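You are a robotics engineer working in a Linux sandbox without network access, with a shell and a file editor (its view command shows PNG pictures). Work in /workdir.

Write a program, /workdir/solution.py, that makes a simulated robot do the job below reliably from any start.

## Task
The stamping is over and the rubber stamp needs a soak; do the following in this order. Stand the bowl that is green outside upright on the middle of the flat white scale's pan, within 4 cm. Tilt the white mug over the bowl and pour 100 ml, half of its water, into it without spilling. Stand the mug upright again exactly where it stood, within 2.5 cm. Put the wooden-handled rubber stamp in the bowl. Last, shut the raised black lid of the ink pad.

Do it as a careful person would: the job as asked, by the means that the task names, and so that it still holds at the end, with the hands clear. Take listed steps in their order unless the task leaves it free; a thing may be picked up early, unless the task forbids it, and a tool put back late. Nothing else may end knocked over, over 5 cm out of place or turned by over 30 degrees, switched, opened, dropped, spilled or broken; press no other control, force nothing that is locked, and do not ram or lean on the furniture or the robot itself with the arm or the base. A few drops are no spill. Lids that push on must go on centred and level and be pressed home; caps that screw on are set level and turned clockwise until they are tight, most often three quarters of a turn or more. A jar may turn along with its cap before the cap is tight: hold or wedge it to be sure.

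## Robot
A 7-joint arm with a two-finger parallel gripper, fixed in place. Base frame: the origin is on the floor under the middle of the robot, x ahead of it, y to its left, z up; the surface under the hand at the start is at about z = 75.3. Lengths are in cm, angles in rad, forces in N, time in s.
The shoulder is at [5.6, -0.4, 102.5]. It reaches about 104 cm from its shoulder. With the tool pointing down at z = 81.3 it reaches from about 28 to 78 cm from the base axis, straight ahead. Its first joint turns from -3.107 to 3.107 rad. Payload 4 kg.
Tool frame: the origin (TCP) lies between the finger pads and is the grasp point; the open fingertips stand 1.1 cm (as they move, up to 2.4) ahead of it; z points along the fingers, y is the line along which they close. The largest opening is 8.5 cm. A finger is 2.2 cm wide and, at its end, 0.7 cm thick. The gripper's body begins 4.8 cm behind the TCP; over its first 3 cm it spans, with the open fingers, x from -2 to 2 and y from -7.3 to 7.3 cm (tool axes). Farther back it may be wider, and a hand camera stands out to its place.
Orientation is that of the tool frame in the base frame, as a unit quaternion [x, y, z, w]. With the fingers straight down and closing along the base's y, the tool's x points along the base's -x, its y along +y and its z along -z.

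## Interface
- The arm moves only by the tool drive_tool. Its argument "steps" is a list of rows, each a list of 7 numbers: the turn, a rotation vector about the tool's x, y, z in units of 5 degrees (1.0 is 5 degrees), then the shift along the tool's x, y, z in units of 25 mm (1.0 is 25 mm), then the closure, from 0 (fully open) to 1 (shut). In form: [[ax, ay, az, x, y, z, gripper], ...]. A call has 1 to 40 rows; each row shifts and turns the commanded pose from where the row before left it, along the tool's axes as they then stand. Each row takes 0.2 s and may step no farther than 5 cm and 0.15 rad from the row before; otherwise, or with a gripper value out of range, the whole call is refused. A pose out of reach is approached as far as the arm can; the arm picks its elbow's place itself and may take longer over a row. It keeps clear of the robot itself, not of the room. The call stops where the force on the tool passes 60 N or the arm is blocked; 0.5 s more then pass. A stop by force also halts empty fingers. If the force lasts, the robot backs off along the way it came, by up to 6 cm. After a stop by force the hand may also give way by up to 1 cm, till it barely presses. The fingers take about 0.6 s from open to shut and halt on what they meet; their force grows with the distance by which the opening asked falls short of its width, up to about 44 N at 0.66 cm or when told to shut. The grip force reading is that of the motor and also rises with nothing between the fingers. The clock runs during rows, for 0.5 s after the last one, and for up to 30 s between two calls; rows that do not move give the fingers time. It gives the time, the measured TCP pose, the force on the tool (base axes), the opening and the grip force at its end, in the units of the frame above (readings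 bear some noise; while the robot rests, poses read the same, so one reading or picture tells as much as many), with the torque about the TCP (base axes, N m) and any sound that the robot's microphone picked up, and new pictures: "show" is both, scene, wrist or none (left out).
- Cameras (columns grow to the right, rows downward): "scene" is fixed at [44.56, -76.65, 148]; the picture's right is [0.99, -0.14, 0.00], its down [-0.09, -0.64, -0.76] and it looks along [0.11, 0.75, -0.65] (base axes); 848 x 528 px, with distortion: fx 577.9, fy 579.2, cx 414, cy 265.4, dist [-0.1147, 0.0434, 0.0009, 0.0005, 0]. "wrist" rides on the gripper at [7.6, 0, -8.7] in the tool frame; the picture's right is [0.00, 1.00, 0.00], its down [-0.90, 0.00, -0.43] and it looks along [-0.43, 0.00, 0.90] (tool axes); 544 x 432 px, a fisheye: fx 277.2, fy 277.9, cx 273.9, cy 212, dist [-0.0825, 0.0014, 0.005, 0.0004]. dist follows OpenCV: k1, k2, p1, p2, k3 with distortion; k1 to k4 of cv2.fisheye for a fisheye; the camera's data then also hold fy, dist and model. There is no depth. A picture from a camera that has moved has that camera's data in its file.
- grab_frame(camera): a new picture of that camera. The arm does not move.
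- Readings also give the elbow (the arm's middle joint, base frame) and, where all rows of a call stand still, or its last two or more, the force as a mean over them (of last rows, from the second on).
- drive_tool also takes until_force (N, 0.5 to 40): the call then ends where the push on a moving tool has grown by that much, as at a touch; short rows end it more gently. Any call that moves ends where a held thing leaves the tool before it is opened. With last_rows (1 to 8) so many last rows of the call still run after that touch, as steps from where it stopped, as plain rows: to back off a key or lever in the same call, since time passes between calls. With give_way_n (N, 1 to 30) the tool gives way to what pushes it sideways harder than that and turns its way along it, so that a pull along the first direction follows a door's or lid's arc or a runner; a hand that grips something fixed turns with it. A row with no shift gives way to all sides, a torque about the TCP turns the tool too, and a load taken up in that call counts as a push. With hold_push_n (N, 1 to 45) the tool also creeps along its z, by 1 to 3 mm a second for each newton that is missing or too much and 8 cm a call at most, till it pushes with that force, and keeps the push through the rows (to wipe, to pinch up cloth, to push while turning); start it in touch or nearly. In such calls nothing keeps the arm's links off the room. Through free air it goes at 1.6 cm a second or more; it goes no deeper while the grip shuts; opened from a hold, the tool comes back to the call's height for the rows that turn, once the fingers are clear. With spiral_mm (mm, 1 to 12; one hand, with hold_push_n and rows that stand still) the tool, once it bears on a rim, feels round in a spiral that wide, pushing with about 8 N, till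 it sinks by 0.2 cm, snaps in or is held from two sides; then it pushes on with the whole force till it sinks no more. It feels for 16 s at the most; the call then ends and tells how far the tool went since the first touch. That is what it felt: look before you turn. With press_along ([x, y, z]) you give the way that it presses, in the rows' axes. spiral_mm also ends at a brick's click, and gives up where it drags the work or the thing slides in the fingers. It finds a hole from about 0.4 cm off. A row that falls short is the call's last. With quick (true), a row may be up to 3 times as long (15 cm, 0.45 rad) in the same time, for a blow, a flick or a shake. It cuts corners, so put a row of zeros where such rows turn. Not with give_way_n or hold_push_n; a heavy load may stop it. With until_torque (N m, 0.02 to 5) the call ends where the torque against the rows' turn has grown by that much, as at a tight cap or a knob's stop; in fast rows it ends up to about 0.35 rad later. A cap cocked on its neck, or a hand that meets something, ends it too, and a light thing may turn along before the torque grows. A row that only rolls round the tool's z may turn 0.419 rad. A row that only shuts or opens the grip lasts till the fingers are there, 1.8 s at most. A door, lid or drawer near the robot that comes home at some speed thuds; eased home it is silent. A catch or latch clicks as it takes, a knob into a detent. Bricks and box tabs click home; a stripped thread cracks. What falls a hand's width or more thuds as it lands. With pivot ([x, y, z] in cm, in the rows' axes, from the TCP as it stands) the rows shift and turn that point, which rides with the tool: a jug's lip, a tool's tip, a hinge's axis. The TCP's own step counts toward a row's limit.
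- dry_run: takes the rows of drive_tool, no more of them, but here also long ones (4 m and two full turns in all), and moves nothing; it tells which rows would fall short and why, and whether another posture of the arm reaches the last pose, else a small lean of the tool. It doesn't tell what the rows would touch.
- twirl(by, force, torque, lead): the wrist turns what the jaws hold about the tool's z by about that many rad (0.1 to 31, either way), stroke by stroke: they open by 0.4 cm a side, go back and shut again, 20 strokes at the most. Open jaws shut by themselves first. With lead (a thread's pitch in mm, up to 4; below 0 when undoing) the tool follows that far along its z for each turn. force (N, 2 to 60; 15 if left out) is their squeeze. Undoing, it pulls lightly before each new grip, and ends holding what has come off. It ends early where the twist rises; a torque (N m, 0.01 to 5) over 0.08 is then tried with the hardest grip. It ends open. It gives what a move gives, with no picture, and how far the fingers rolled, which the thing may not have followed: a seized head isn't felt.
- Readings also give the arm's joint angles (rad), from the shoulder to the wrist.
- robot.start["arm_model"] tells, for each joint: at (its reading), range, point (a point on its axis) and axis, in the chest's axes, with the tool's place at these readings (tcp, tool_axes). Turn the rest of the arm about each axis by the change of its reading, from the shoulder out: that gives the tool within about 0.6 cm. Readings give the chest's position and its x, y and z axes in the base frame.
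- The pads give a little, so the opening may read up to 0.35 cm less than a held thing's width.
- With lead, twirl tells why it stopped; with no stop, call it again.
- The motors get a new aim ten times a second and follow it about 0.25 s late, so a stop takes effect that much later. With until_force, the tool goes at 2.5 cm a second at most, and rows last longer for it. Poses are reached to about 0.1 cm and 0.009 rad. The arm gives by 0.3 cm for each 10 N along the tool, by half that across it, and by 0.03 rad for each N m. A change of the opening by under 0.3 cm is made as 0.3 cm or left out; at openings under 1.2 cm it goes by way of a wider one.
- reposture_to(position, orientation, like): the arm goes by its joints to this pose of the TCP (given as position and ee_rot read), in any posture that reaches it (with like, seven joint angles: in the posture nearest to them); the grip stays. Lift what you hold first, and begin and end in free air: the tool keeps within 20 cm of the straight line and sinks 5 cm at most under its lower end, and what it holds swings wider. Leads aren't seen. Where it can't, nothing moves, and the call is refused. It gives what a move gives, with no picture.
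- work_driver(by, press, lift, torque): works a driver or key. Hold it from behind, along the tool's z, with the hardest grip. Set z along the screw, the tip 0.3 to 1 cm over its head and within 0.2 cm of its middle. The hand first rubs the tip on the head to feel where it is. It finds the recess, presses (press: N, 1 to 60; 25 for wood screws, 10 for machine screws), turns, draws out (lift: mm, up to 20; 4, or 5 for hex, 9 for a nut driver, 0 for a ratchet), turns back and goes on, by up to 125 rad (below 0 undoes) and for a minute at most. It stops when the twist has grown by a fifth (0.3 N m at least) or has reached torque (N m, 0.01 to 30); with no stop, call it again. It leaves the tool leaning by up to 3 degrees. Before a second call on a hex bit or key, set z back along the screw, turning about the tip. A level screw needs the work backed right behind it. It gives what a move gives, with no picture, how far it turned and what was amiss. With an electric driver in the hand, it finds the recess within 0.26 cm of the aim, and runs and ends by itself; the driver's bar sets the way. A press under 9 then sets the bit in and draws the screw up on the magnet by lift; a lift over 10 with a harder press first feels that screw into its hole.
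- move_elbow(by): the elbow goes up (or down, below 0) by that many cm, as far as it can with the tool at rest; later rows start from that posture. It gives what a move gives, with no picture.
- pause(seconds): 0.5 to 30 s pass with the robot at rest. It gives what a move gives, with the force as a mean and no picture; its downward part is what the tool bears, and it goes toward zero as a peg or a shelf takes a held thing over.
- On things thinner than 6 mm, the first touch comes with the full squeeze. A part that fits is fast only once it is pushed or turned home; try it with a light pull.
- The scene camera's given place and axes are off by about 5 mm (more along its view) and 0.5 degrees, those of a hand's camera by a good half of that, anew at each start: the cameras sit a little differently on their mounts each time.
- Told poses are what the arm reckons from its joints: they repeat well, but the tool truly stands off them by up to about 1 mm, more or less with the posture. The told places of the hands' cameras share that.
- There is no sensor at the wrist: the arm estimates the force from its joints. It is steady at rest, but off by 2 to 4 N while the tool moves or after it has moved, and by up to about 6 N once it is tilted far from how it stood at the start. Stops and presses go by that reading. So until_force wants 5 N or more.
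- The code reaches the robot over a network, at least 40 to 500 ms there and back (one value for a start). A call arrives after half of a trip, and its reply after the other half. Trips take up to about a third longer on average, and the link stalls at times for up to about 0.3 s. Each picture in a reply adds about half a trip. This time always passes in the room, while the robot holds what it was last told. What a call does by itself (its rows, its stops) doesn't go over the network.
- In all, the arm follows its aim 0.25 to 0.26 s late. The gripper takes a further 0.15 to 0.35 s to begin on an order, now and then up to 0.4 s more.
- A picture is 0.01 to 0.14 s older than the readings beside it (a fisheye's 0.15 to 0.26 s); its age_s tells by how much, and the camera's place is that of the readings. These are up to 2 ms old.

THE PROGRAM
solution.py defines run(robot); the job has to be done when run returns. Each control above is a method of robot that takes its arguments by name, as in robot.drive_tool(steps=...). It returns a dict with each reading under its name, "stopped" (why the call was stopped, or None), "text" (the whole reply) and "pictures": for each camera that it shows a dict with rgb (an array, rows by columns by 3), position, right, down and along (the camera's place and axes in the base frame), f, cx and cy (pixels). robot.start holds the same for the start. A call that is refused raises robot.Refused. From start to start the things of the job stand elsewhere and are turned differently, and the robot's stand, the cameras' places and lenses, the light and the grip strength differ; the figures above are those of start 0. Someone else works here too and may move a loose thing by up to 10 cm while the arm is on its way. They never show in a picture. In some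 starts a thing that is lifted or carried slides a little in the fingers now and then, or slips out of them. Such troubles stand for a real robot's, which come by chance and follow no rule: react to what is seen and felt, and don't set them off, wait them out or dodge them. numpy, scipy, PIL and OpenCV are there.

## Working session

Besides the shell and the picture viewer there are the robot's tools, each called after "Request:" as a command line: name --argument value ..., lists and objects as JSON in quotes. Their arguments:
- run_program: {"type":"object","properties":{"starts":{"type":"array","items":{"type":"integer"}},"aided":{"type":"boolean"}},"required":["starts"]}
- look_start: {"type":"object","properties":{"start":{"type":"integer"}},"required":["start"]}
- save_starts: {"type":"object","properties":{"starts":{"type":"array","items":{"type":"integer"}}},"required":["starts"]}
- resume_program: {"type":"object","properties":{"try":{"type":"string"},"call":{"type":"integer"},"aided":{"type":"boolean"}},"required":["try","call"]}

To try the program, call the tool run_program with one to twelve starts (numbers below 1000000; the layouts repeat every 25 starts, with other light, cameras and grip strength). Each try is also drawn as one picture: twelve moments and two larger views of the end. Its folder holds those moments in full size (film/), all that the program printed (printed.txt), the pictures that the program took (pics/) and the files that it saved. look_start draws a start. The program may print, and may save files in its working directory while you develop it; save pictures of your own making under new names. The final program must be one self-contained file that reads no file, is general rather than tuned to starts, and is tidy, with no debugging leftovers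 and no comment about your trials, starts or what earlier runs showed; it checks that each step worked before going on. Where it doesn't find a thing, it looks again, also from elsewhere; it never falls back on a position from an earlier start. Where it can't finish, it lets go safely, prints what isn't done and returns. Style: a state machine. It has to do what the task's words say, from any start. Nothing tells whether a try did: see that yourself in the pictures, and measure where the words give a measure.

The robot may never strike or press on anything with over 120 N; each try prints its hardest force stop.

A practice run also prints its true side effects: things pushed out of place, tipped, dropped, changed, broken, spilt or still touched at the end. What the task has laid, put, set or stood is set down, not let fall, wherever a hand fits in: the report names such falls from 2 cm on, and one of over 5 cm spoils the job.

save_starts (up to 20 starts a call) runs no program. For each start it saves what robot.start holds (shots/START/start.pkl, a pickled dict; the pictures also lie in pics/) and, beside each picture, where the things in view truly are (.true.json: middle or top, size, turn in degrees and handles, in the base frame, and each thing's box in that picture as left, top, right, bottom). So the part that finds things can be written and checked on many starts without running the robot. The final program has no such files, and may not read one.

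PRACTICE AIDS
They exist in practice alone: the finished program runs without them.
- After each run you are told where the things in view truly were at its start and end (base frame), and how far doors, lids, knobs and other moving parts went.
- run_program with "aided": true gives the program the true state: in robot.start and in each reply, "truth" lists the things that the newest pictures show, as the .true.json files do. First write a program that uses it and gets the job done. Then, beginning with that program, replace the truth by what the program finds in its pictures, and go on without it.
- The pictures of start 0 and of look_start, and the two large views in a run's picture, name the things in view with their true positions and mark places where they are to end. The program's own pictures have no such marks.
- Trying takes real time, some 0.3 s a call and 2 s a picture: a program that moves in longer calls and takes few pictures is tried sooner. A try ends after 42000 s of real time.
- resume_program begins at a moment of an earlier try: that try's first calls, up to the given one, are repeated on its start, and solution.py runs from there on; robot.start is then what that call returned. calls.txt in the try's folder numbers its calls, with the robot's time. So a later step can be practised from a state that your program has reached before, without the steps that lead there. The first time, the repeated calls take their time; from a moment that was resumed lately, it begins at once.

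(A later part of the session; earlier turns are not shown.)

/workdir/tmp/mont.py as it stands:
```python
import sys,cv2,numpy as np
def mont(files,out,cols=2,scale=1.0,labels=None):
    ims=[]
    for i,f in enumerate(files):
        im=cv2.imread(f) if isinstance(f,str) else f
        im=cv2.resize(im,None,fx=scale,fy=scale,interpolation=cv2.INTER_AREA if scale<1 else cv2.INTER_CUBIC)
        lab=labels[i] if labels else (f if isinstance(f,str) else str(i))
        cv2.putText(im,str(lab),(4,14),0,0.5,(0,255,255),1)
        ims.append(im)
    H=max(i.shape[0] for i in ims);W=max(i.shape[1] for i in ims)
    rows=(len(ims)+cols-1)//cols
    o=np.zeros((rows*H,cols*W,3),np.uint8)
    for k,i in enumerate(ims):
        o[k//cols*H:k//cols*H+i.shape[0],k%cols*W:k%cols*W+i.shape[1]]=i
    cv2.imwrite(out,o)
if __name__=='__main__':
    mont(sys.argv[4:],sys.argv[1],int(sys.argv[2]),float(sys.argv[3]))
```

View /workdir/tmp/m0.png

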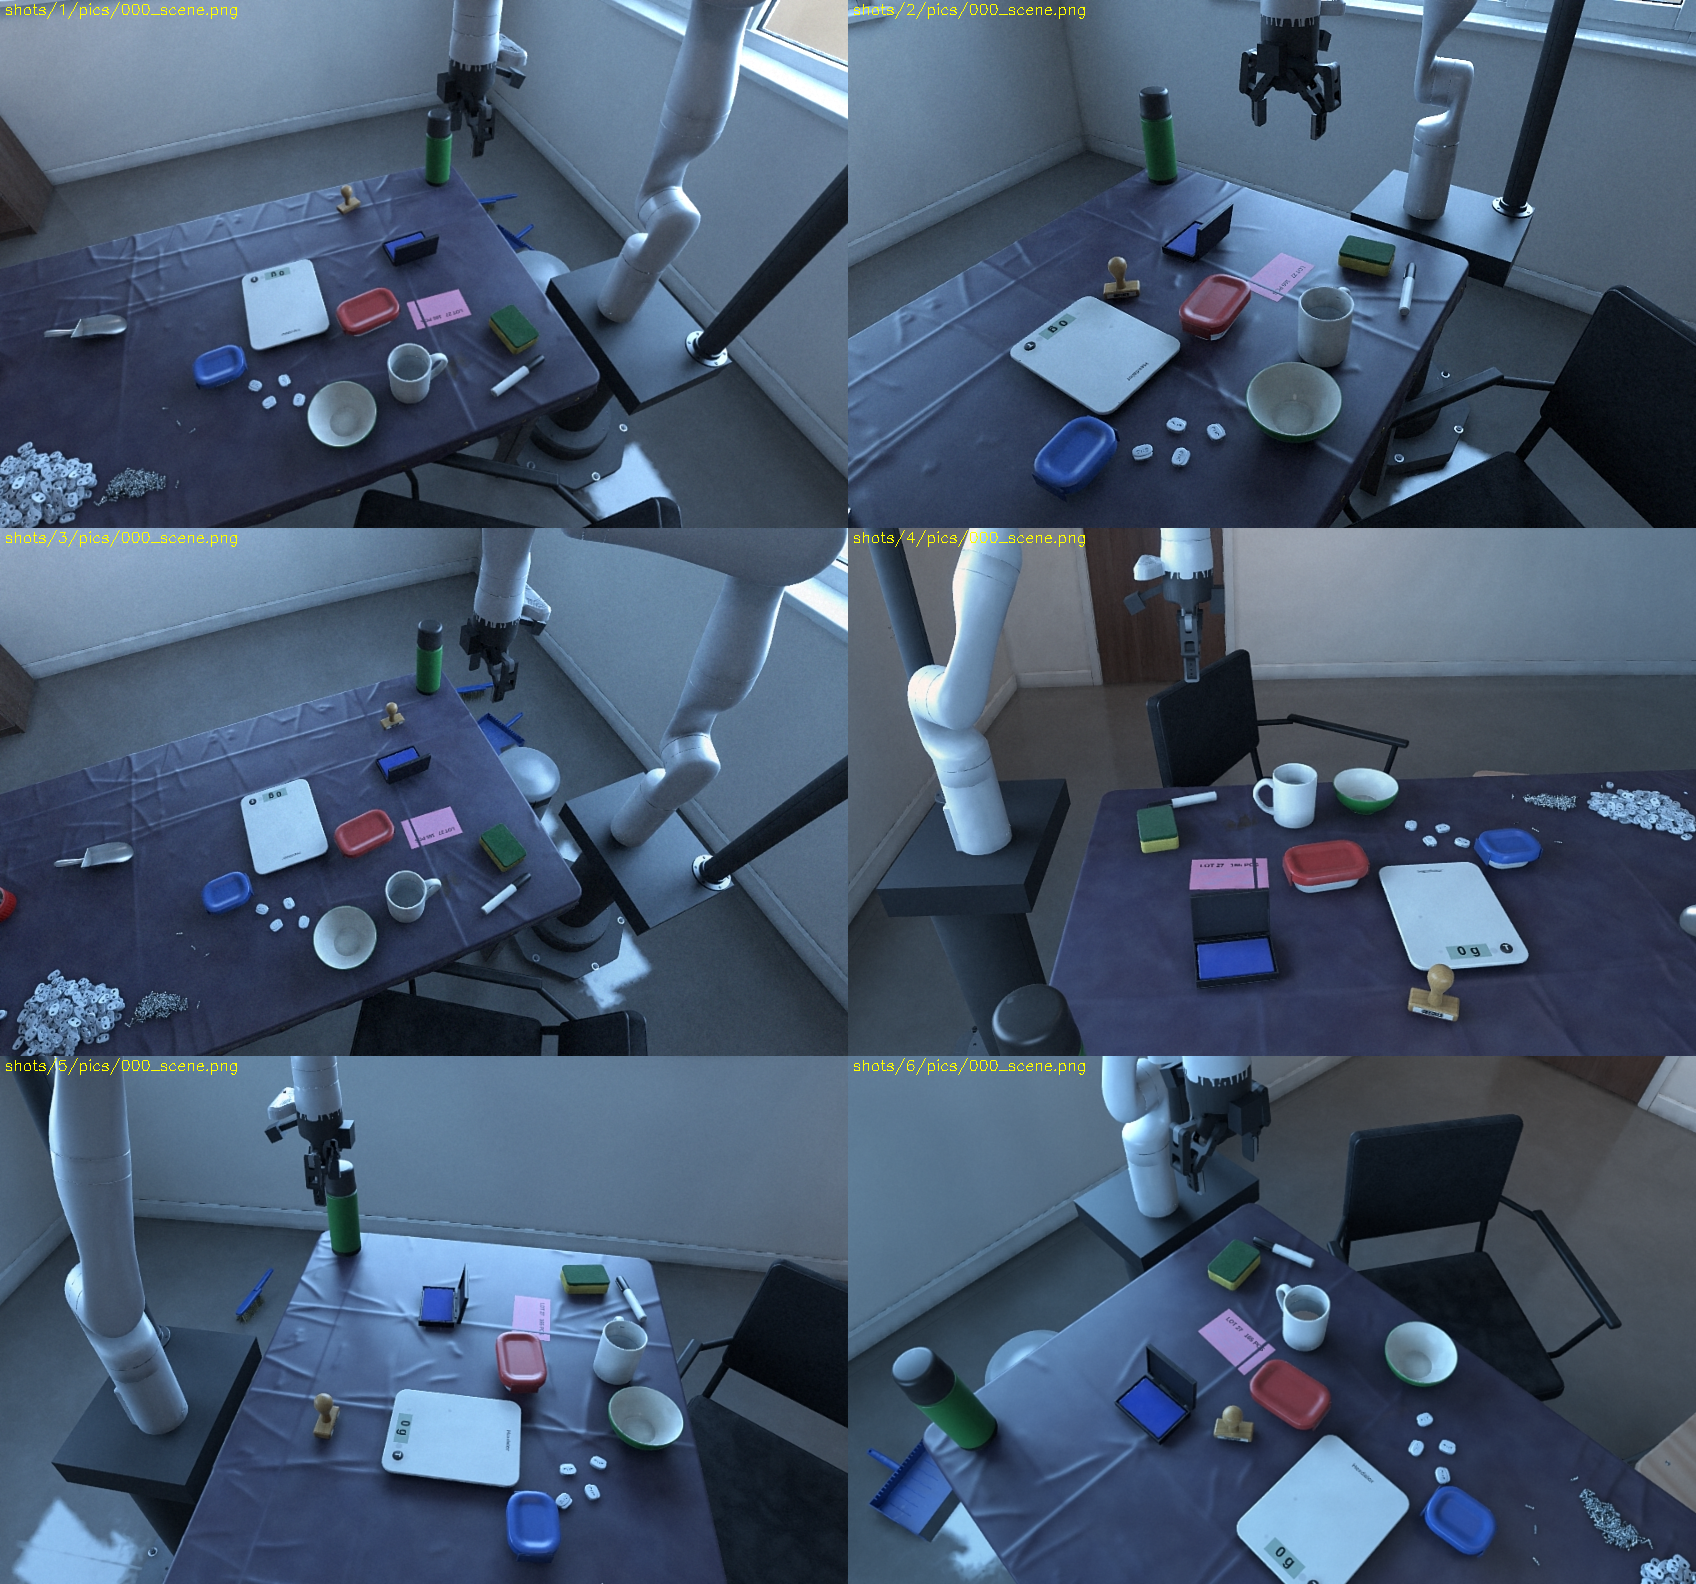

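View /workdir/tmp/m1.png

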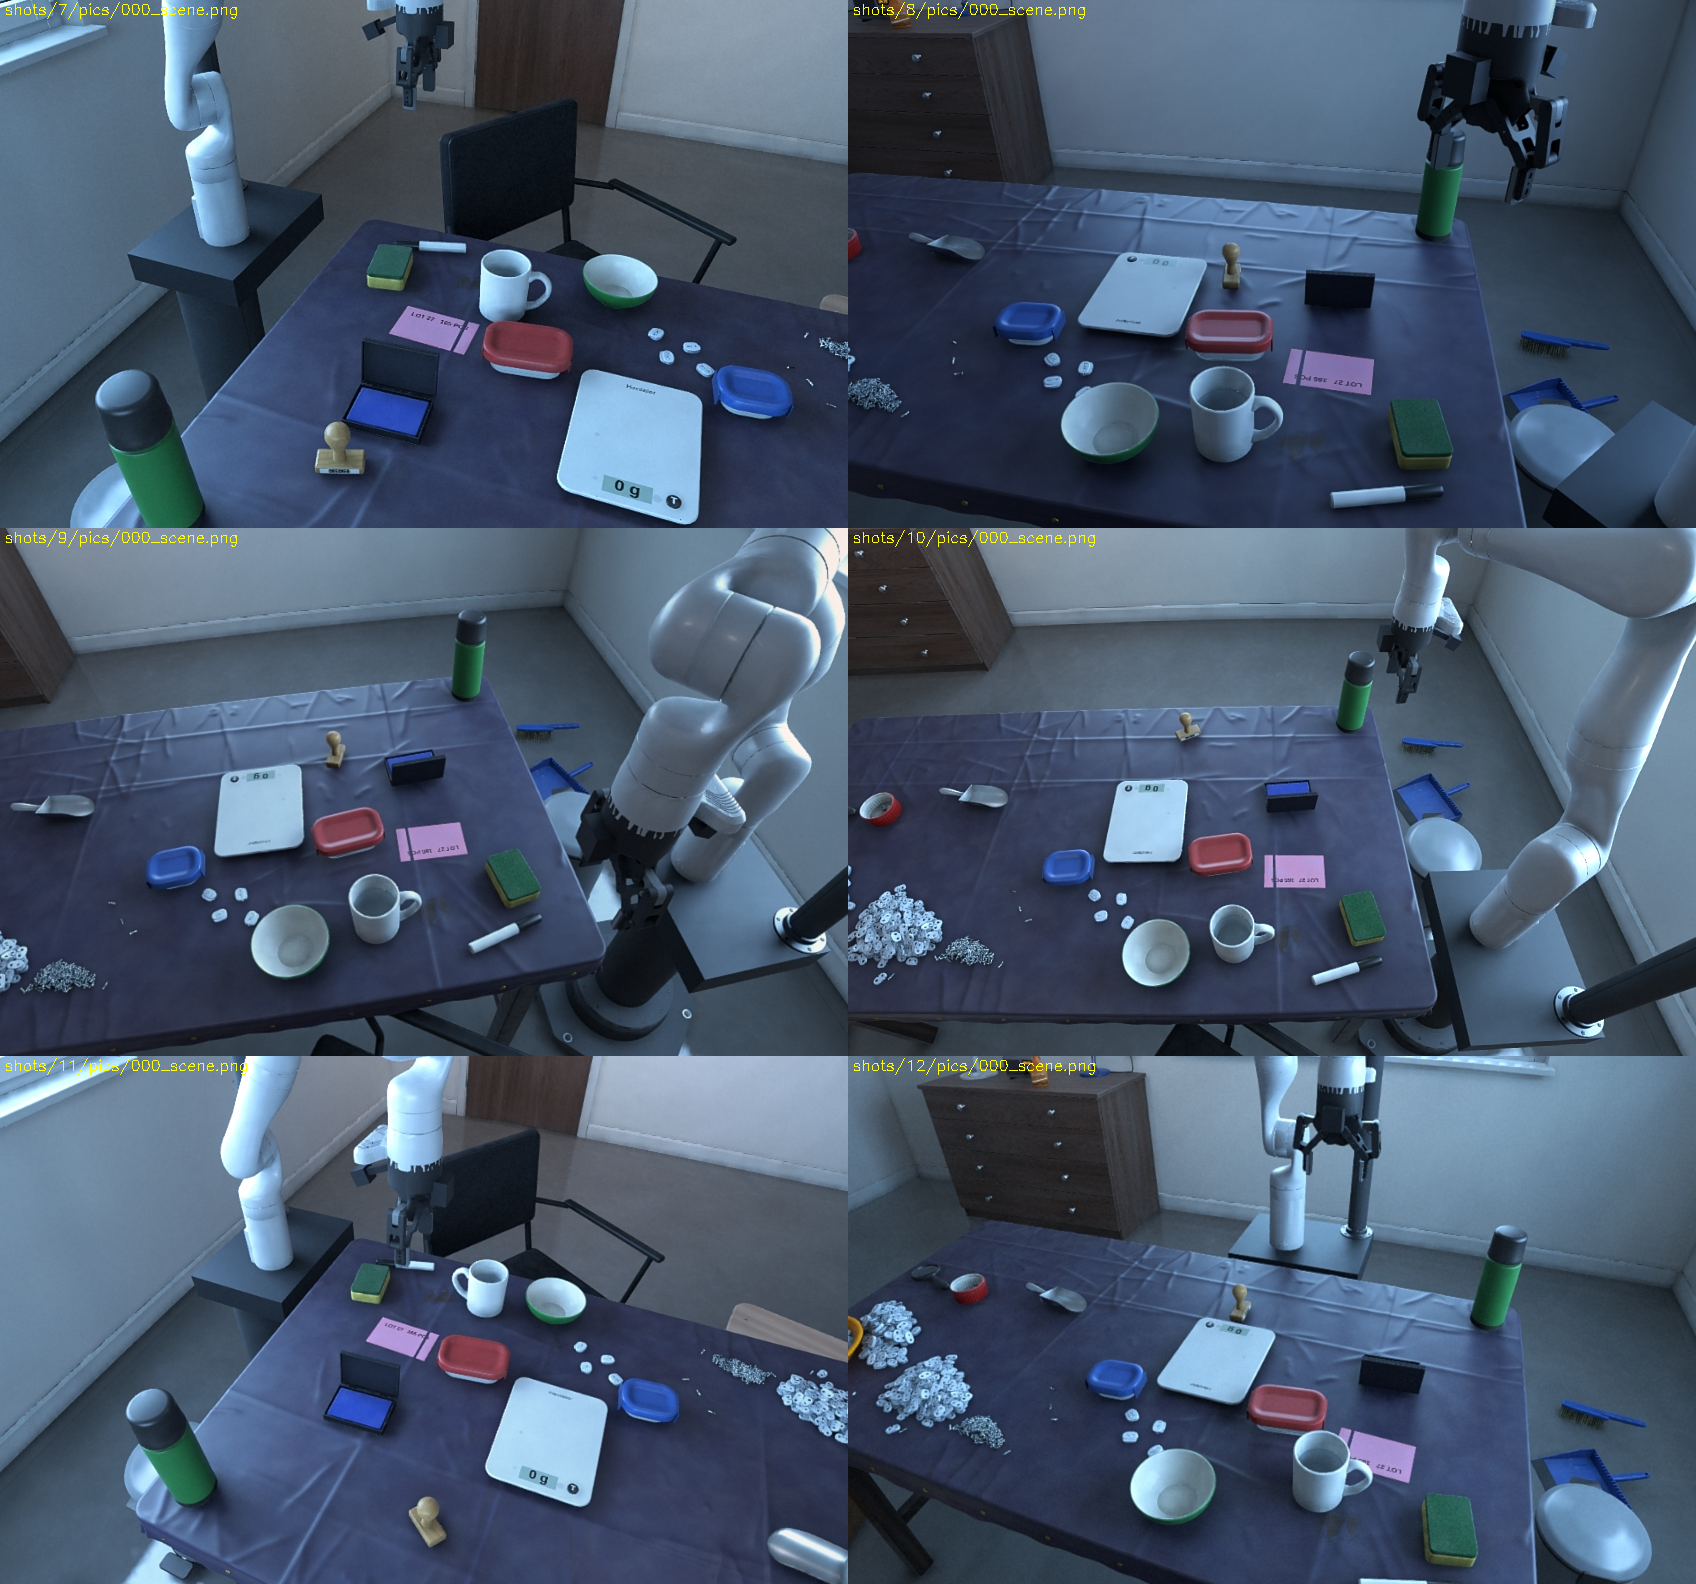

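View /workdir/tmp/m2.png

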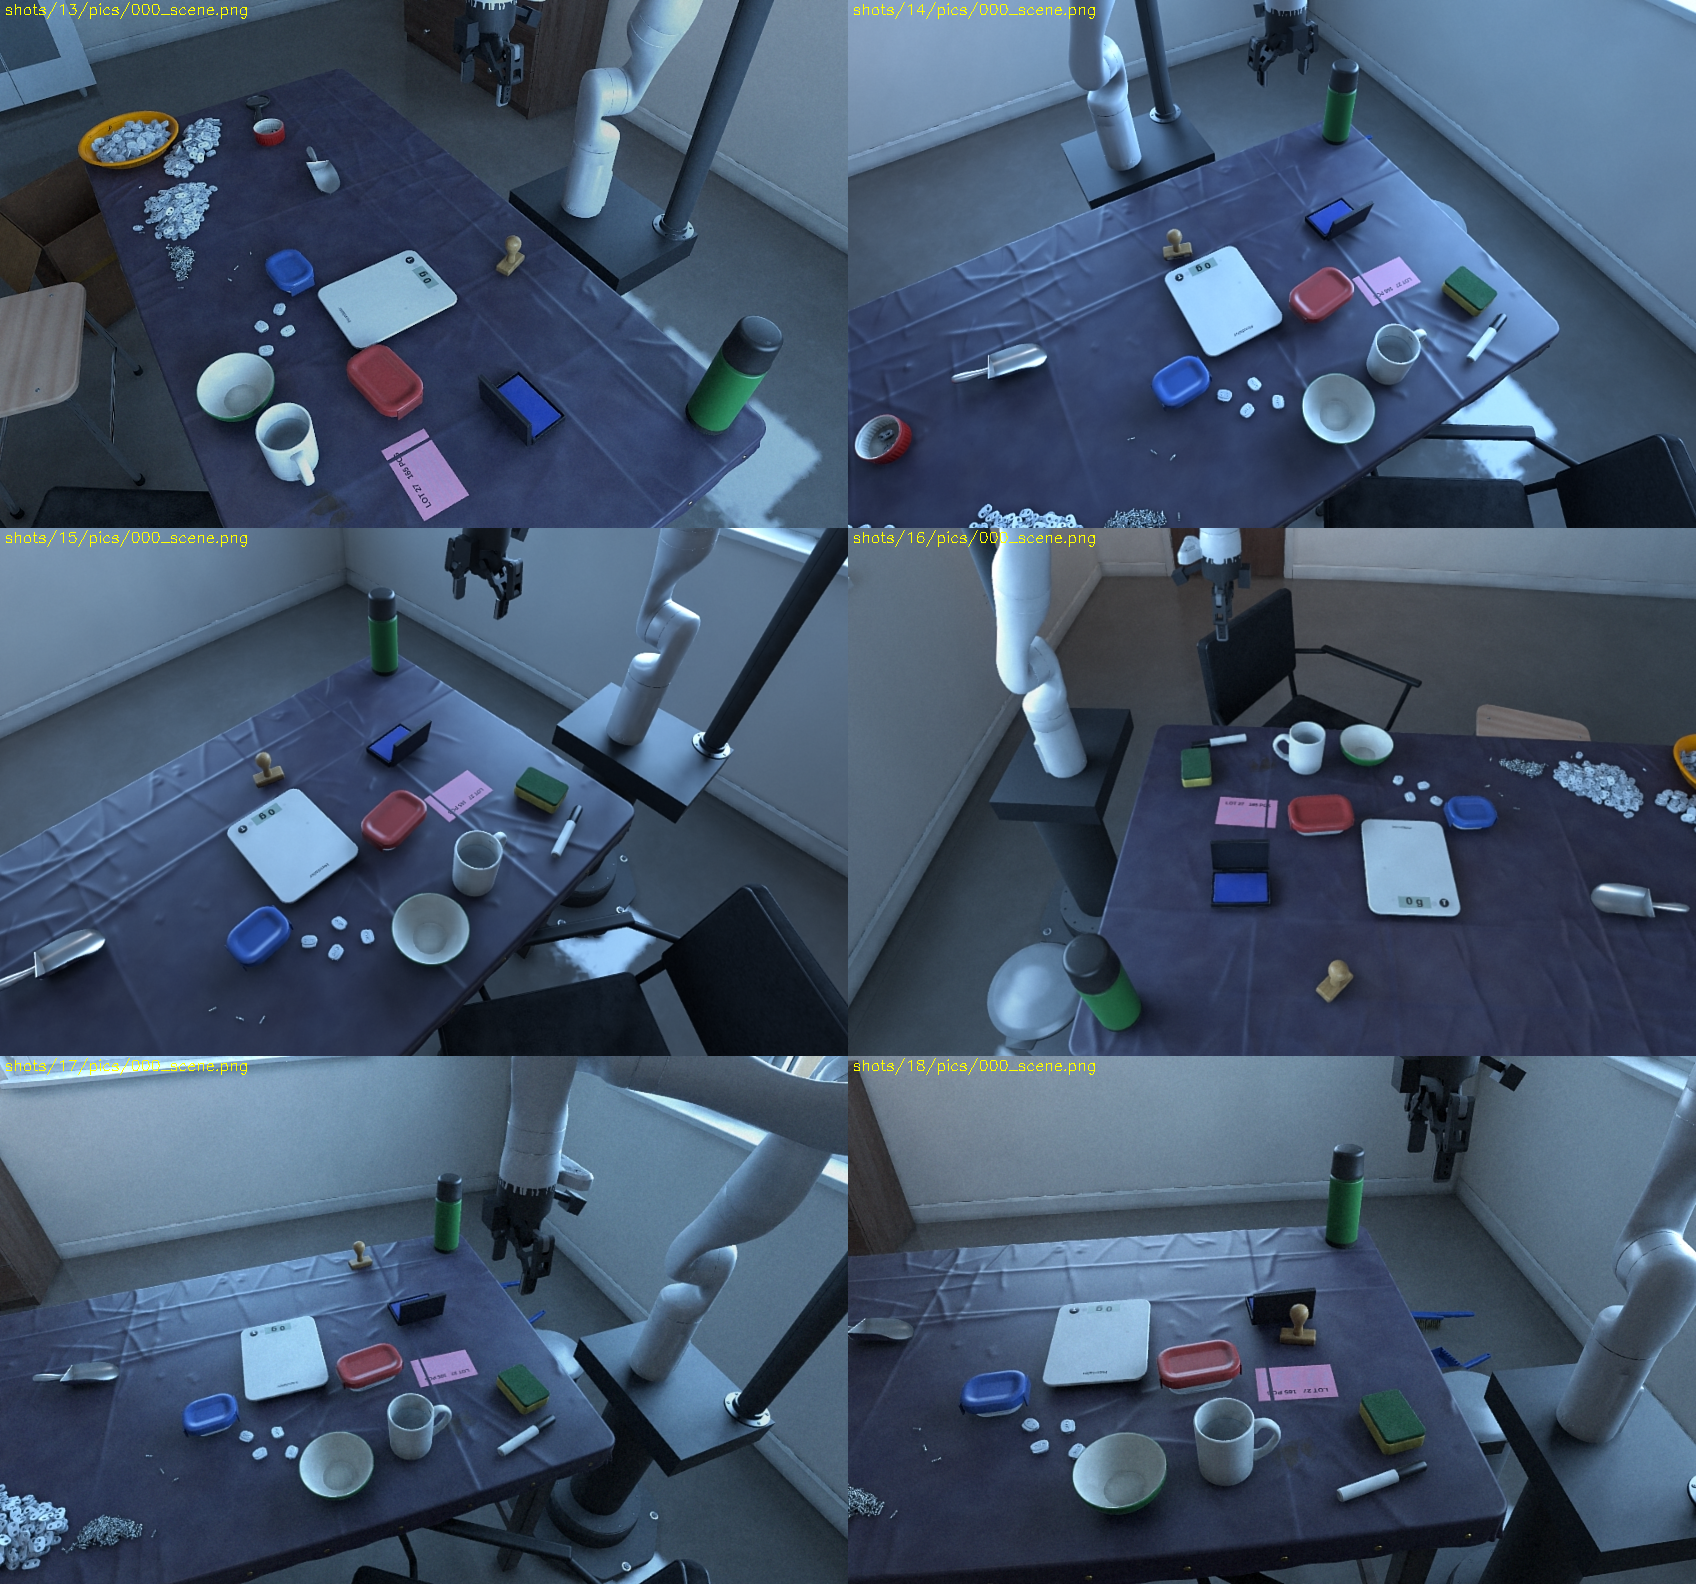

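View /workdir/tmp/m3.png

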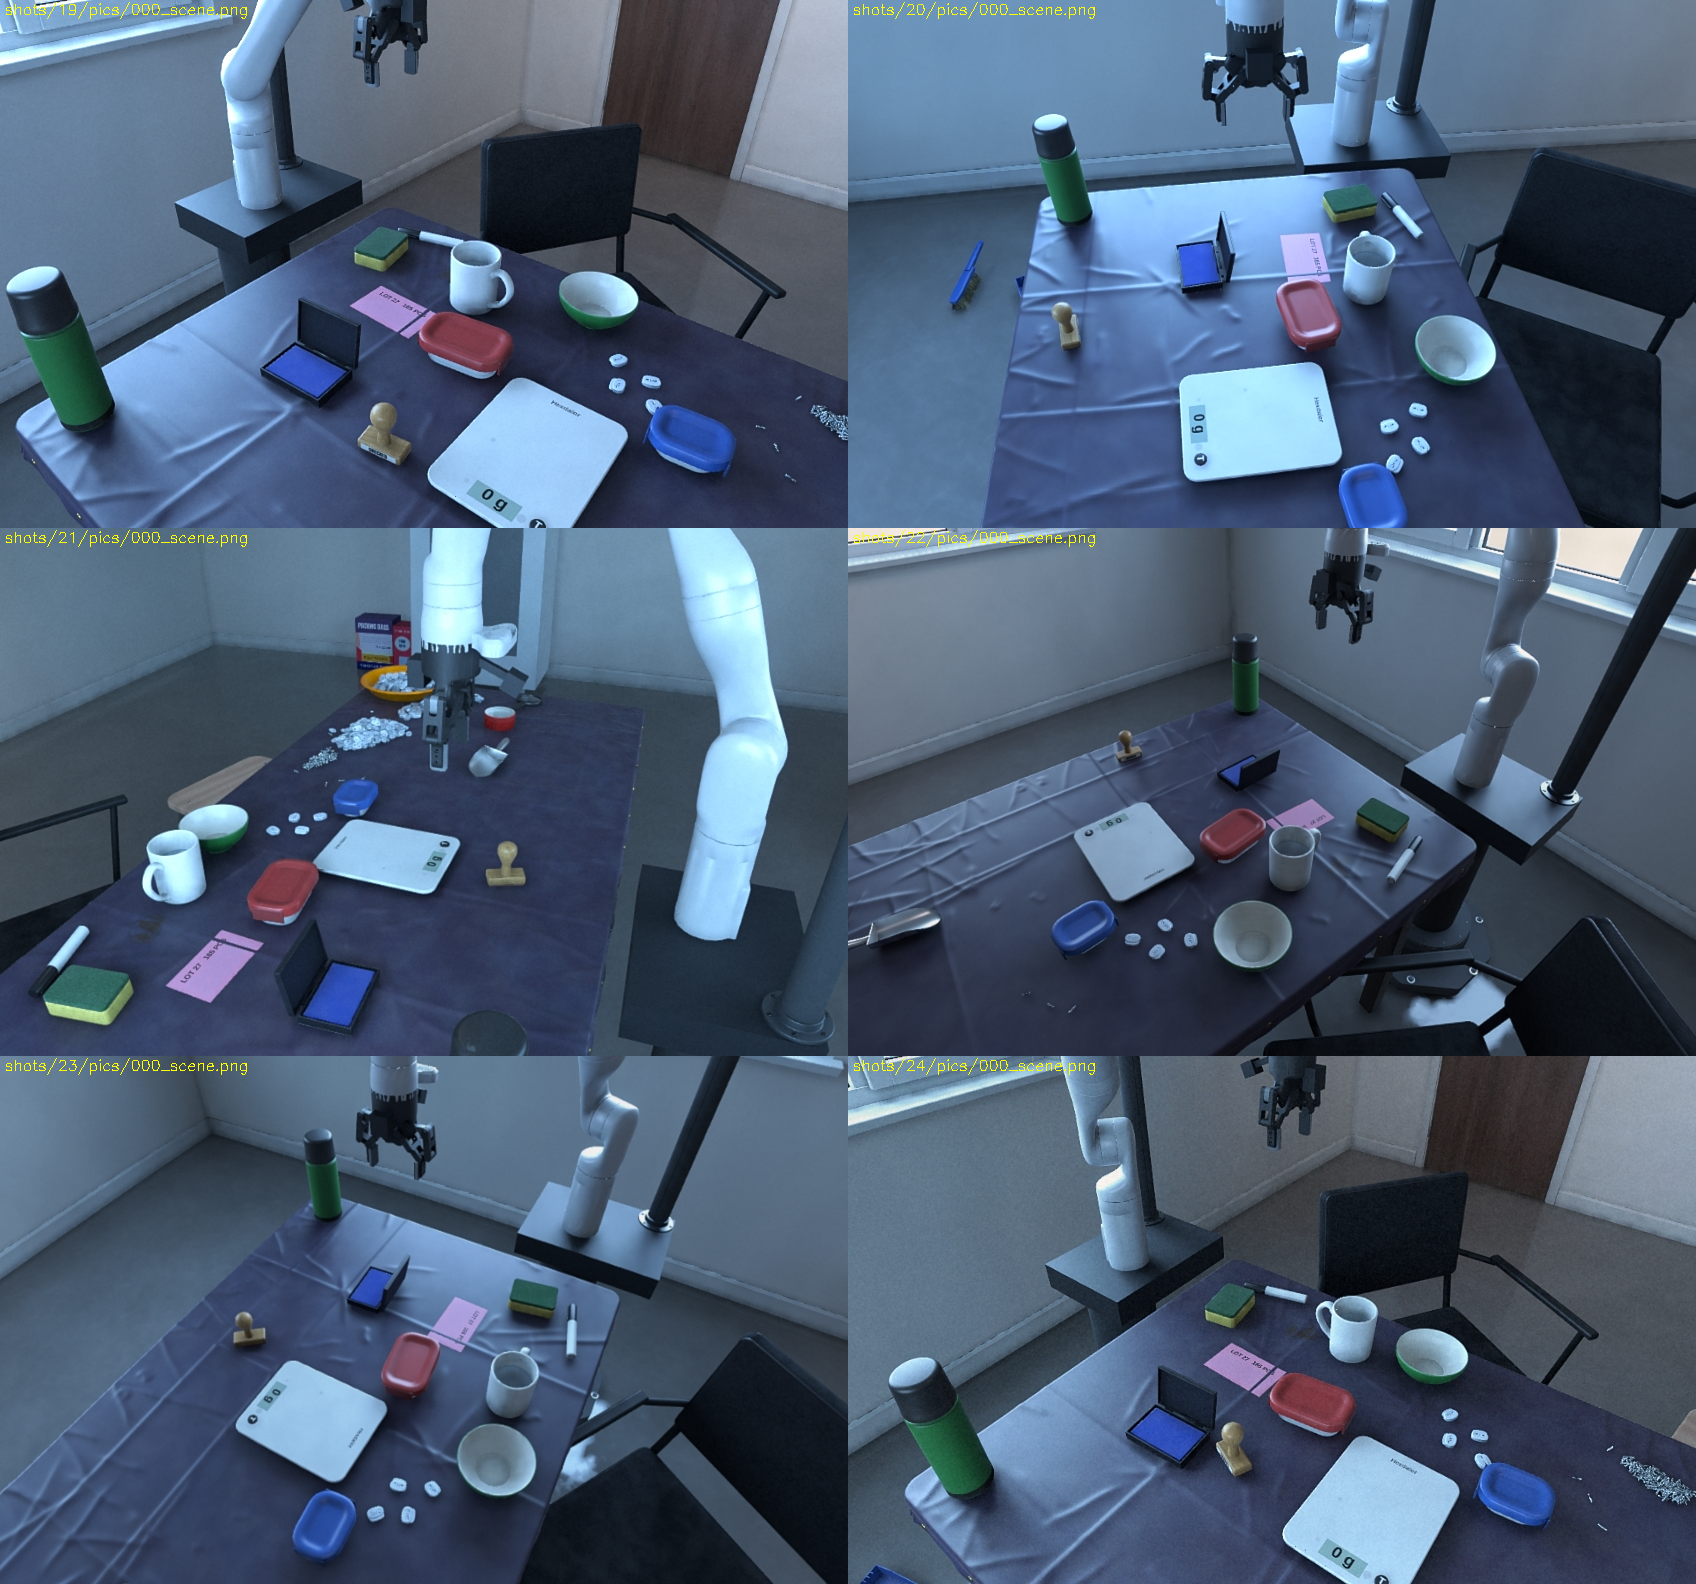

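```bash
cd /workdir && mkdir -p dev
cat > dev/base.py <<'E'
import numpy as np, cv2, json, pickle
from scipy.spatial.transform import Rotation as Rot
UP=np.array([0,0,1.])
def unit(v):
    v=np.asarray(v,float); return v/np.linalg.norm(v)
def pose(R,p):
    T=np.eye(4);T[:3,:3]=R;T[:3,3]=p;return T
def aim(az,pitch,roll=0.):
    """tool z at azimuth az, pitch below horizontal; roll 0: camera on top / far side"""
    z=np.array([np.cos(az)*np.cos(pitch),np.sin(az)*np.cos(pitch),-np.sin(pitch)])
    x=np.array([np.cos(az)*np.sin(pitch),np.sin(az)*np.sin(pitch),np.cos(pitch)])
    return np.c_[x,np.cross(z,x),z]@Rot.from_rotvec([0,0,roll]).as_matrix()
class Arm:
    def __init__(s,robot):
        s.r=robot; s.last=robot.start; s.grip=0.
        s.cmd=s.T
    @property
    def T(s): return pose(Rot.from_quat(s.last['ee_rot']).as_matrix(),s.last['position'])
    def rows(s,poses,grip):
        rows=[];a=s.cmd
        for b in poses:
            d=np.linalg.inv(a)@b
            rows.append([*(Rot.from_matrix(d[:3,:3]).as_rotvec()/np.radians(5)),*(d[:3,3]/2.5),grip]);a=b
        return [[float(x) for x in r] for r in rows]
    def line(s,a,b,v=3.,w=.1,ease=True,n=None):
        rv=Rot.from_matrix(a[:3,:3].T@b[:3,:3]).as_rotvec();dp=b[:3,3]-a[:3,3]
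        if n is None: n=max(1,int(np.ceil((1.5 if ease else 1)*max(np.linalg.norm(dp)/v,np.linalg.norm(rv)/w))))
        t=np.arange(1,n+1)/n
        if ease: t=t*t*(3-2*t)
        return [pose(a[:3,:3]@Rot.from_rotvec(rv*u).as_matrix(),a[:3,3]+dp*u) for u in t]
    def follow(s,poses,show=None,**kw):
        for i in range(0,len(poses),40):
            part=poses[i:i+40];k=dict(kw)
            if show and i+40>=len(poses):k['show']=show
            s.last=s.r.drive_tool(steps=s.rows(part,s.grip),**k)
            s.cmd=part[-1]
            if s.last['stopped']:
                print('STOPPED',s.last['stopped']); s.cmd=s.T; break
        e=np.linalg.inv(poses[-1])@s.T
        print('t',s.last['time'],'pos',s.last['position'],'err',e[:3,3].round(2),np.degrees(Rot.from_matrix(e[:3,:3]).as_rotvec()).round(2),'F',s.last['ft_force'],'M',s.last['torque'],'w',s.last['grip_width'],s.last['gripper_force'],'q',s.last['joint angles'])
        return s.last
    def go(s,T,v=4.5,w=.14,show=None,ease=True,**kw):
        return s.follow(s.line(s.cmd,T,v,w,ease),show,**kw)
    def setgrip(s,g,n=5,show=None):
        s.grip=g; return s.follow([s.cmd]*n,show)
CAMP=np.array([7.6,0,-8.7]); CAMD=unit([-.43,0,.9])
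def lookpose(target,dist,az,elev,roll=0.):
    """camera looks at target from dist with depression elev"""
    R=aim(az,elev-np.arctan2(.43,.9),roll)
    c=np.asarray(target)-R@CAMD*dist
    return pose(R,c-R@CAMP)
def truth(rep): return {t['name']:t for t in rep.get('truth',[])}
E
cat > dev/exp1.py <<'E'
def run(robot):
    a=Arm(robot); r=np.radians
    print(robot.start.keys()); print(str(robot.start.get('truth'))[:300])
    T=a.cmd.copy(); T[:3,3]=[45,-20,108]
    a.go(T)
    # roll the hand so that the camera is on the far side
    a.go(pose(aim(0,r(90),r(-90)),[45,-20,108]))
    rep=robot.dry_run(steps=a.rows([pose(aim(0,r(90),r(0)),[45,-20,108])],0)); print(rep)
    a.go(pose(aim(0,r(90),0),[45,-20,108]),show='both')
    print(a.last['text'])
    for tgt,d,az,el in [((70,-15,75),48,-10,80),((77,5,78),24,-10,65),((62,-4.5,80),22,0,85),((62,-4.5,80),24,50,55),((83,-29,77),22,-10,75),((66,-37,78),22,-20,65),((50.5,-31,77),22,0,85),((50.5,-31,77),24,-60,65)]:
        T=lookpose(tgt,d,r(az),r(el)); print('->',T[:3,3].round(1))
        M=T.copy();M[2,3]=max(T[2,3],97)
        U=a.cmd.copy();U[2,3]=max(U[2,3],97);a.go(U)
        a.go(M);a.go(T,show='wrist')
    print(a.last['text'])
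E
cat dev/base.py dev/exp1.py > solution.py
python3 - <<'E'
import pickle,numpy as np
for s in (0,4,5,8):
    st=pickle.load(open(f'/workdir/shots/{s}/start.pkl','rb'));print(st['position'],st['ee_rot'],st['joint angles'])
E
```

```text
[33.2, -31.85, 104.33] [-0.001, 1.0, -0.001, 0.001] [-0.85, 0.272, 0.021, 1.546, -0.005, 1.321, -2.267]
[45.97, 0.46, 106.08] [0.0, 1.0, 0.0, 0.0] [0.967, 0.604, 1.634, 1.588, -0.604, 1.592, -2.477]
[31.59, 32.34, 103.59] [0.0, 1.0, 0.0, 0.0] [0.913, 0.264, 0.019, 1.583, -0.005, 1.295, 2.25]
[25.0, -28.13, 113.34] [0.0, 1.0, 0.0, 0.0] [-0.941, 0.058, 0.042, 1.518, -0.002, 1.564, -2.157]
```

```bash
cd /workdir && cat >> dev/base.py <<'E'
class Kin:
    def __init__(s,start):
        m=start['arm_model'];A=np.array(start['chest axes']).T;c=np.array(start['chest position'])
        s.at=np.array(m['at']);s.lo,s.hi=np.array(m['range']).T
        s.pt=np.array(m['point'])@A.T+c;s.ax=np.array([unit(A@a) for a in m['axis']])
        s.T0=pose(Rot.from_matrix(A@np.array(m['tool_axes']).T).as_matrix(),A@m['tcp']+c)
    def fk(s,q):
        R=np.eye(3);t=np.zeros(3);P=[];W=[]
        for i in range(7):
            P.append(R@s.pt[i]+t);W.append(R@s.ax[i])
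            Q=cv2.Rodrigues(s.ax[i]*(q[i]-s.at[i]))[0]
            t=t+R@(s.pt[i]-Q@s.pt[i]);R=R@Q
        return pose(R,t)@s.T0,np.array(P),np.array(W)
    def ik(s,T,q,n=60):
        q=np.array(q,float)
        for _ in range(n):
            F,P,W=s.fk(q)
            e=np.r_[(T[:3,3]-F[:3,3])/30,cv2.Rodrigues(T[:3,:3]@F[:3,:3].T)[0].ravel(),-.1*q[2]]
            J=np.vstack([np.cross(W,F[:3,3]-P).T/30,W.T,[0,0,.1,0,0,0,0]])
            d=np.linalg.solve(J.T@J+1e-4*np.eye(7),J.T@e)
            q=np.clip(q+d*min(1,.4/max(abs(d).max(),1e-9)),s.lo,s.hi)
            if abs(d).max()<1e-4:break
        return q,np.linalg.norm(e[:6])
E
cat > dev/exp1.py <<'E'
def run(robot):
    a=Arm(robot); r=np.radians; K=Kin(robot.start)
    print(robot.start.keys()); print(str(robot.start.get('truth'))[:300])
    T=pose(aim(0,r(80),0),[45,-20,112])
    q,e=K.ik(T,[-.4,.3,0,1.5,0,1.2,0]);print(q,e)
    a.last=robot.reposture_to(position=T[:3,3].tolist(),orientation=Rot.from_matrix(T[:3,:3]).as_quat().tolist(),like=q.tolist());a.cmd=T
    print(a.last['text'])
    rep=robot.dry_run(steps=a.rows([pose(aim(0,r(90),r(0)),[95,-20,108])],0)); print(rep)
    for tgt,d,az,el in [((70,-15,75),48,-10,80),((77,5,78),24,-10,65),((62,-4.5,80),22,0,85),((62,-4.5,80),24,50,55),((83,-29,77),22,-10,75),((66,-37,78),22,-20,65),((50.5,-31,77),22,0,85),((50.5,-31,77),24,-60,65)]:
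        T=lookpose(tgt,d,r(az),r(el)); print('->',T[:3,3].round(1),K.ik(T,q)[0].round(2))
        M=T.copy();M[2,3]=max(T[2,3],97)
        U=a.cmd.copy();U[2,3]=max(U[2,3],97);a.go(U)
        a.go(M);a.go(T,show='both')
    print(a.last['text'])
E
cat dev/base.py dev/exp1.py > solution.py
```

```text
(no output)
```

Request:
run_program --starts '[0]' --aided true

```text
start 0: the program ran to its end; ended at 52 s after 26 calls; force stops 0; side effects: none; picture: runs/003_start0/film.png
truly, at the start (base frame, cm): weighing bowl middle [77.0, 5.0, 77.5], turned 180.0 degrees; table scale pan top [83.0, -24.7, 76.8], turned 0.0 degrees; mug middle [62.1, -4.5, 79.7], turned 5.0 degrees; rubber stamp middle [65.8, -36.9, 78.9], turned 164.0 degrees; ink pad lid middle [50.4, -27.9, 79.6], turned to 100.0 degrees (shut 0.0, open 180.0); flask cup middle [33.0, -57.0, 94.2], turned 180.0 degrees; vacuum flask middle [33.0, -57.0, 85.4], turned 180.0 degrees; ink pad middle [50.7, -33.2, 75.8], turned 4.0 degrees; batch card middle [50.5, -13.5, 75.1], turned -2.0 degrees; sponge middle [38.0, -2.0, 76.6]; lid middle [66.0, -16.0, 78.6], turned -172.0 degrees
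truly, at the end (base frame, cm): weighing bowl middle [77.0, 5.0, 77.5], turned 180.0 degrees; table scale pan top [83.0, -24.7, 76.8], turned 0.0 degrees; mug middle [62.1, -4.5, 79.7], turned 5.0 degrees; rubber stamp middle [65.8, -36.9, 78.9], turned 164.0 degrees; ink pad lid middle [50.4, -27.9, 79.6], turned to 100.0 degrees (shut 0.0, open 180.0); ink pad middle [50.7, -33.2, 75.8], turned 4.0 degrees; batch card middle [50.5, -13.5, 75.1], turned -2.0 degrees; lid middle [66.0, -16.0, 78.6], turned -172.0 degrees; sample box middle [66.0, -16.0, 76.9], turned -172.0 degrees; sponge middle [38.0, -2.0, 76.6]; marker pen middle [42.8, 8.0, 75.9], turned 105.0 degrees; vacuum flask middle [33.0, -57.0, 85.4], turned 180.0 degrees; flask cup middle [33.0, -57.0, 94.2], turned 180.0 degrees; table scale middle [83.0, -26.5, 75.9], turned 0.0 degrees; fitted cord lock slider middle [85.7, -7.7, 75.3], slid to -0.0 (shut 0.0, open 0.3); table scale tare button middle [88.5, -35.1, 76.9], slid to -0.0 (shut 0.0, open 0.2)
truly, parts that move: ink pad lid turns from 0 (shut) to 180 (open) degrees: 100 at the start, 100 to 100 on the way, 100 at the end; fitted cord lock slider slides from 0 (shut) to 3 (open) mm: -0 at the start, -0 to -0 on the way, -0 at the end; table scale tare button slides from 0 (shut) to 2 (open) mm: -0 at the start, -0 to -0 on the way, -0 at the end
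248, 0.084, 0.463, 0.22]
t 33.9 pos [77.22, -27.94, 86.71] err [-0.04 -0.04 -0.05] [-0.06 -0.02 -0.12] F [0.7, 0.4, -0.5] M [-0.27, 0.24, -0.11] w 8.53 0.1 q [-0.6, 0.895, -0.291, 1.358, 0.098, 0.225, 0.236]
-> [ 59.  -34.5  86.5] [-0.71  0.7   0.    2.01 -2.53  0.49  2.82]
t 35.6 pos [77.24, -28.0, 97.07] err [ 0.02  0.02 -0.07] [-0.06 -0.02 -0.12] F [1.5, 1.4, -1.5] M [-0.46, 0.22, -0.14] w 8.53 0.0 q [-0.606, 0.766, -0.311, 1.246, 0.077, 0.464, 0.225]
t 37.6 pos [59.04, -34.45, 97.01] err [ 0.01 -0.02 -0.01] [ 0.26 -0.09 -0.01] F [1.6, 0.7, -0.4] M [-0.23, 0.45, -0.39] w 8.53 0.1 q [-1.134, 0.557, -0.597, 1.911, 0.07, -0.084, 0.328]
t 39.1 pos [59.01, -34.42, 86.48] err [-0.07 -0.03  0.01] [ 0.16 -0.07 -0.06] F [0.4, -0.7, -0.3] M [-0.15, 0.31, 0.01] w 8.53 0.0 q [-1.051, 0.771, -0.487, 1.993, 0.103, -0.377, 0.374]
-> [ 46.5 -31.   87.6] [-0.9   0.51 -0.    1.98 -0.97  0.5   1.74]
t 40.9 pos [58.97, -34.46, 97.01] err [-0.03  0.02 -0.06] [ 0.1  -0.18  0.03] F [0.8, 1.4, -1.5] M [-0.26, 0.38, -0.36] w 8.53 0.1 q [-1.133, 0.553, -0.592, 1.913, 0.094, -0.084, 0.302]
t 42.7 pos [46.42, -31.04, 97.09] err [ 0.01  0.04 -0.1 ] [ 0.03  0.2  -0.11] F [1.6, 0.8, -0.5] M [-0.25, 0.6, -0.14] w 8.53 0.2 q [-1.599, 0.553, -1.023, 1.829, 0.195, 0.588, 0.611]
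t 44.2 pos [46.48, -30.93, 87.53] err [ 0.   -0.07  0.04] [ 0.25  0.2  -0.05] F [0.5, 0.5, 0.0] M [-0.29, 0.13, -0.21] w 8.53 0.0 q [-1.468, 0.686, -0.838, 1.958, 0.295, 0.318, 0.592]
-> [ 46.4 -23.8  87.4] [-0.11  0.57  0.    2.38  2.06  0.78 -2.92]
t 46.0 pos [46.45, -30.99, 97.04] err [ 0.01 -0.01 -0.04] [ 0.14  0.2  -0.08] F [0.2, 1.1, -1.8] M [-0.36, 0.06, -0.18] w 8.53 0.1 q [-1.597, 0.555, -1.023, 1.829, 0.199, 0.59, 0.607]
t 50.2 pos [46.41, -23.82, 97.07] err [ 0.05 -0.05 -0.05] [-0.13 -0.04  0.04] F [-0.5, -0.5, -0.7] M [-0.16, 0.2, -0.11] w 8.53 0.1 q [0.862, 0.585, 1.384, 2.314, -0.391, -0.005, -0.389]
t 51.7 pos [46.31, -23.85, 87.3] err [-0.06  0.05  0.01] [-0.08 -0.02 -0.05] F [1.8, 0.2, 0.0] M [-0.26, 0.33, -0.42] w 8.53 0.0 q [0.513, 0.726, 0.885, 2.405, -0.454, -0.372, -0.508]
time: 51.7
position: [46.31, -23.85, 87.3]
ee_rot: [0.783, -0.452, 0.369, 0.214]
ft_force: [1.8, 0.2, 0.0]
torque: [-0.26, 0.33, -0.42]
grip_width: 8.53
gripper_force: 0.0
joint angles: [0.513, 0.726, 0.885, 2.405, -0.454, -0.372, -0.508]
elbow: [31.0, 13.2, 133.61]
joints allow a turn about the tool's z of: [3.316, -5.585]
chest position: [0.01, -0.0, 102.48]
chest axes: [[1.0, 0.0, 0.0], [0.0, 1.0, 0.0], [0.0, 0.0, 1.0]]
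```

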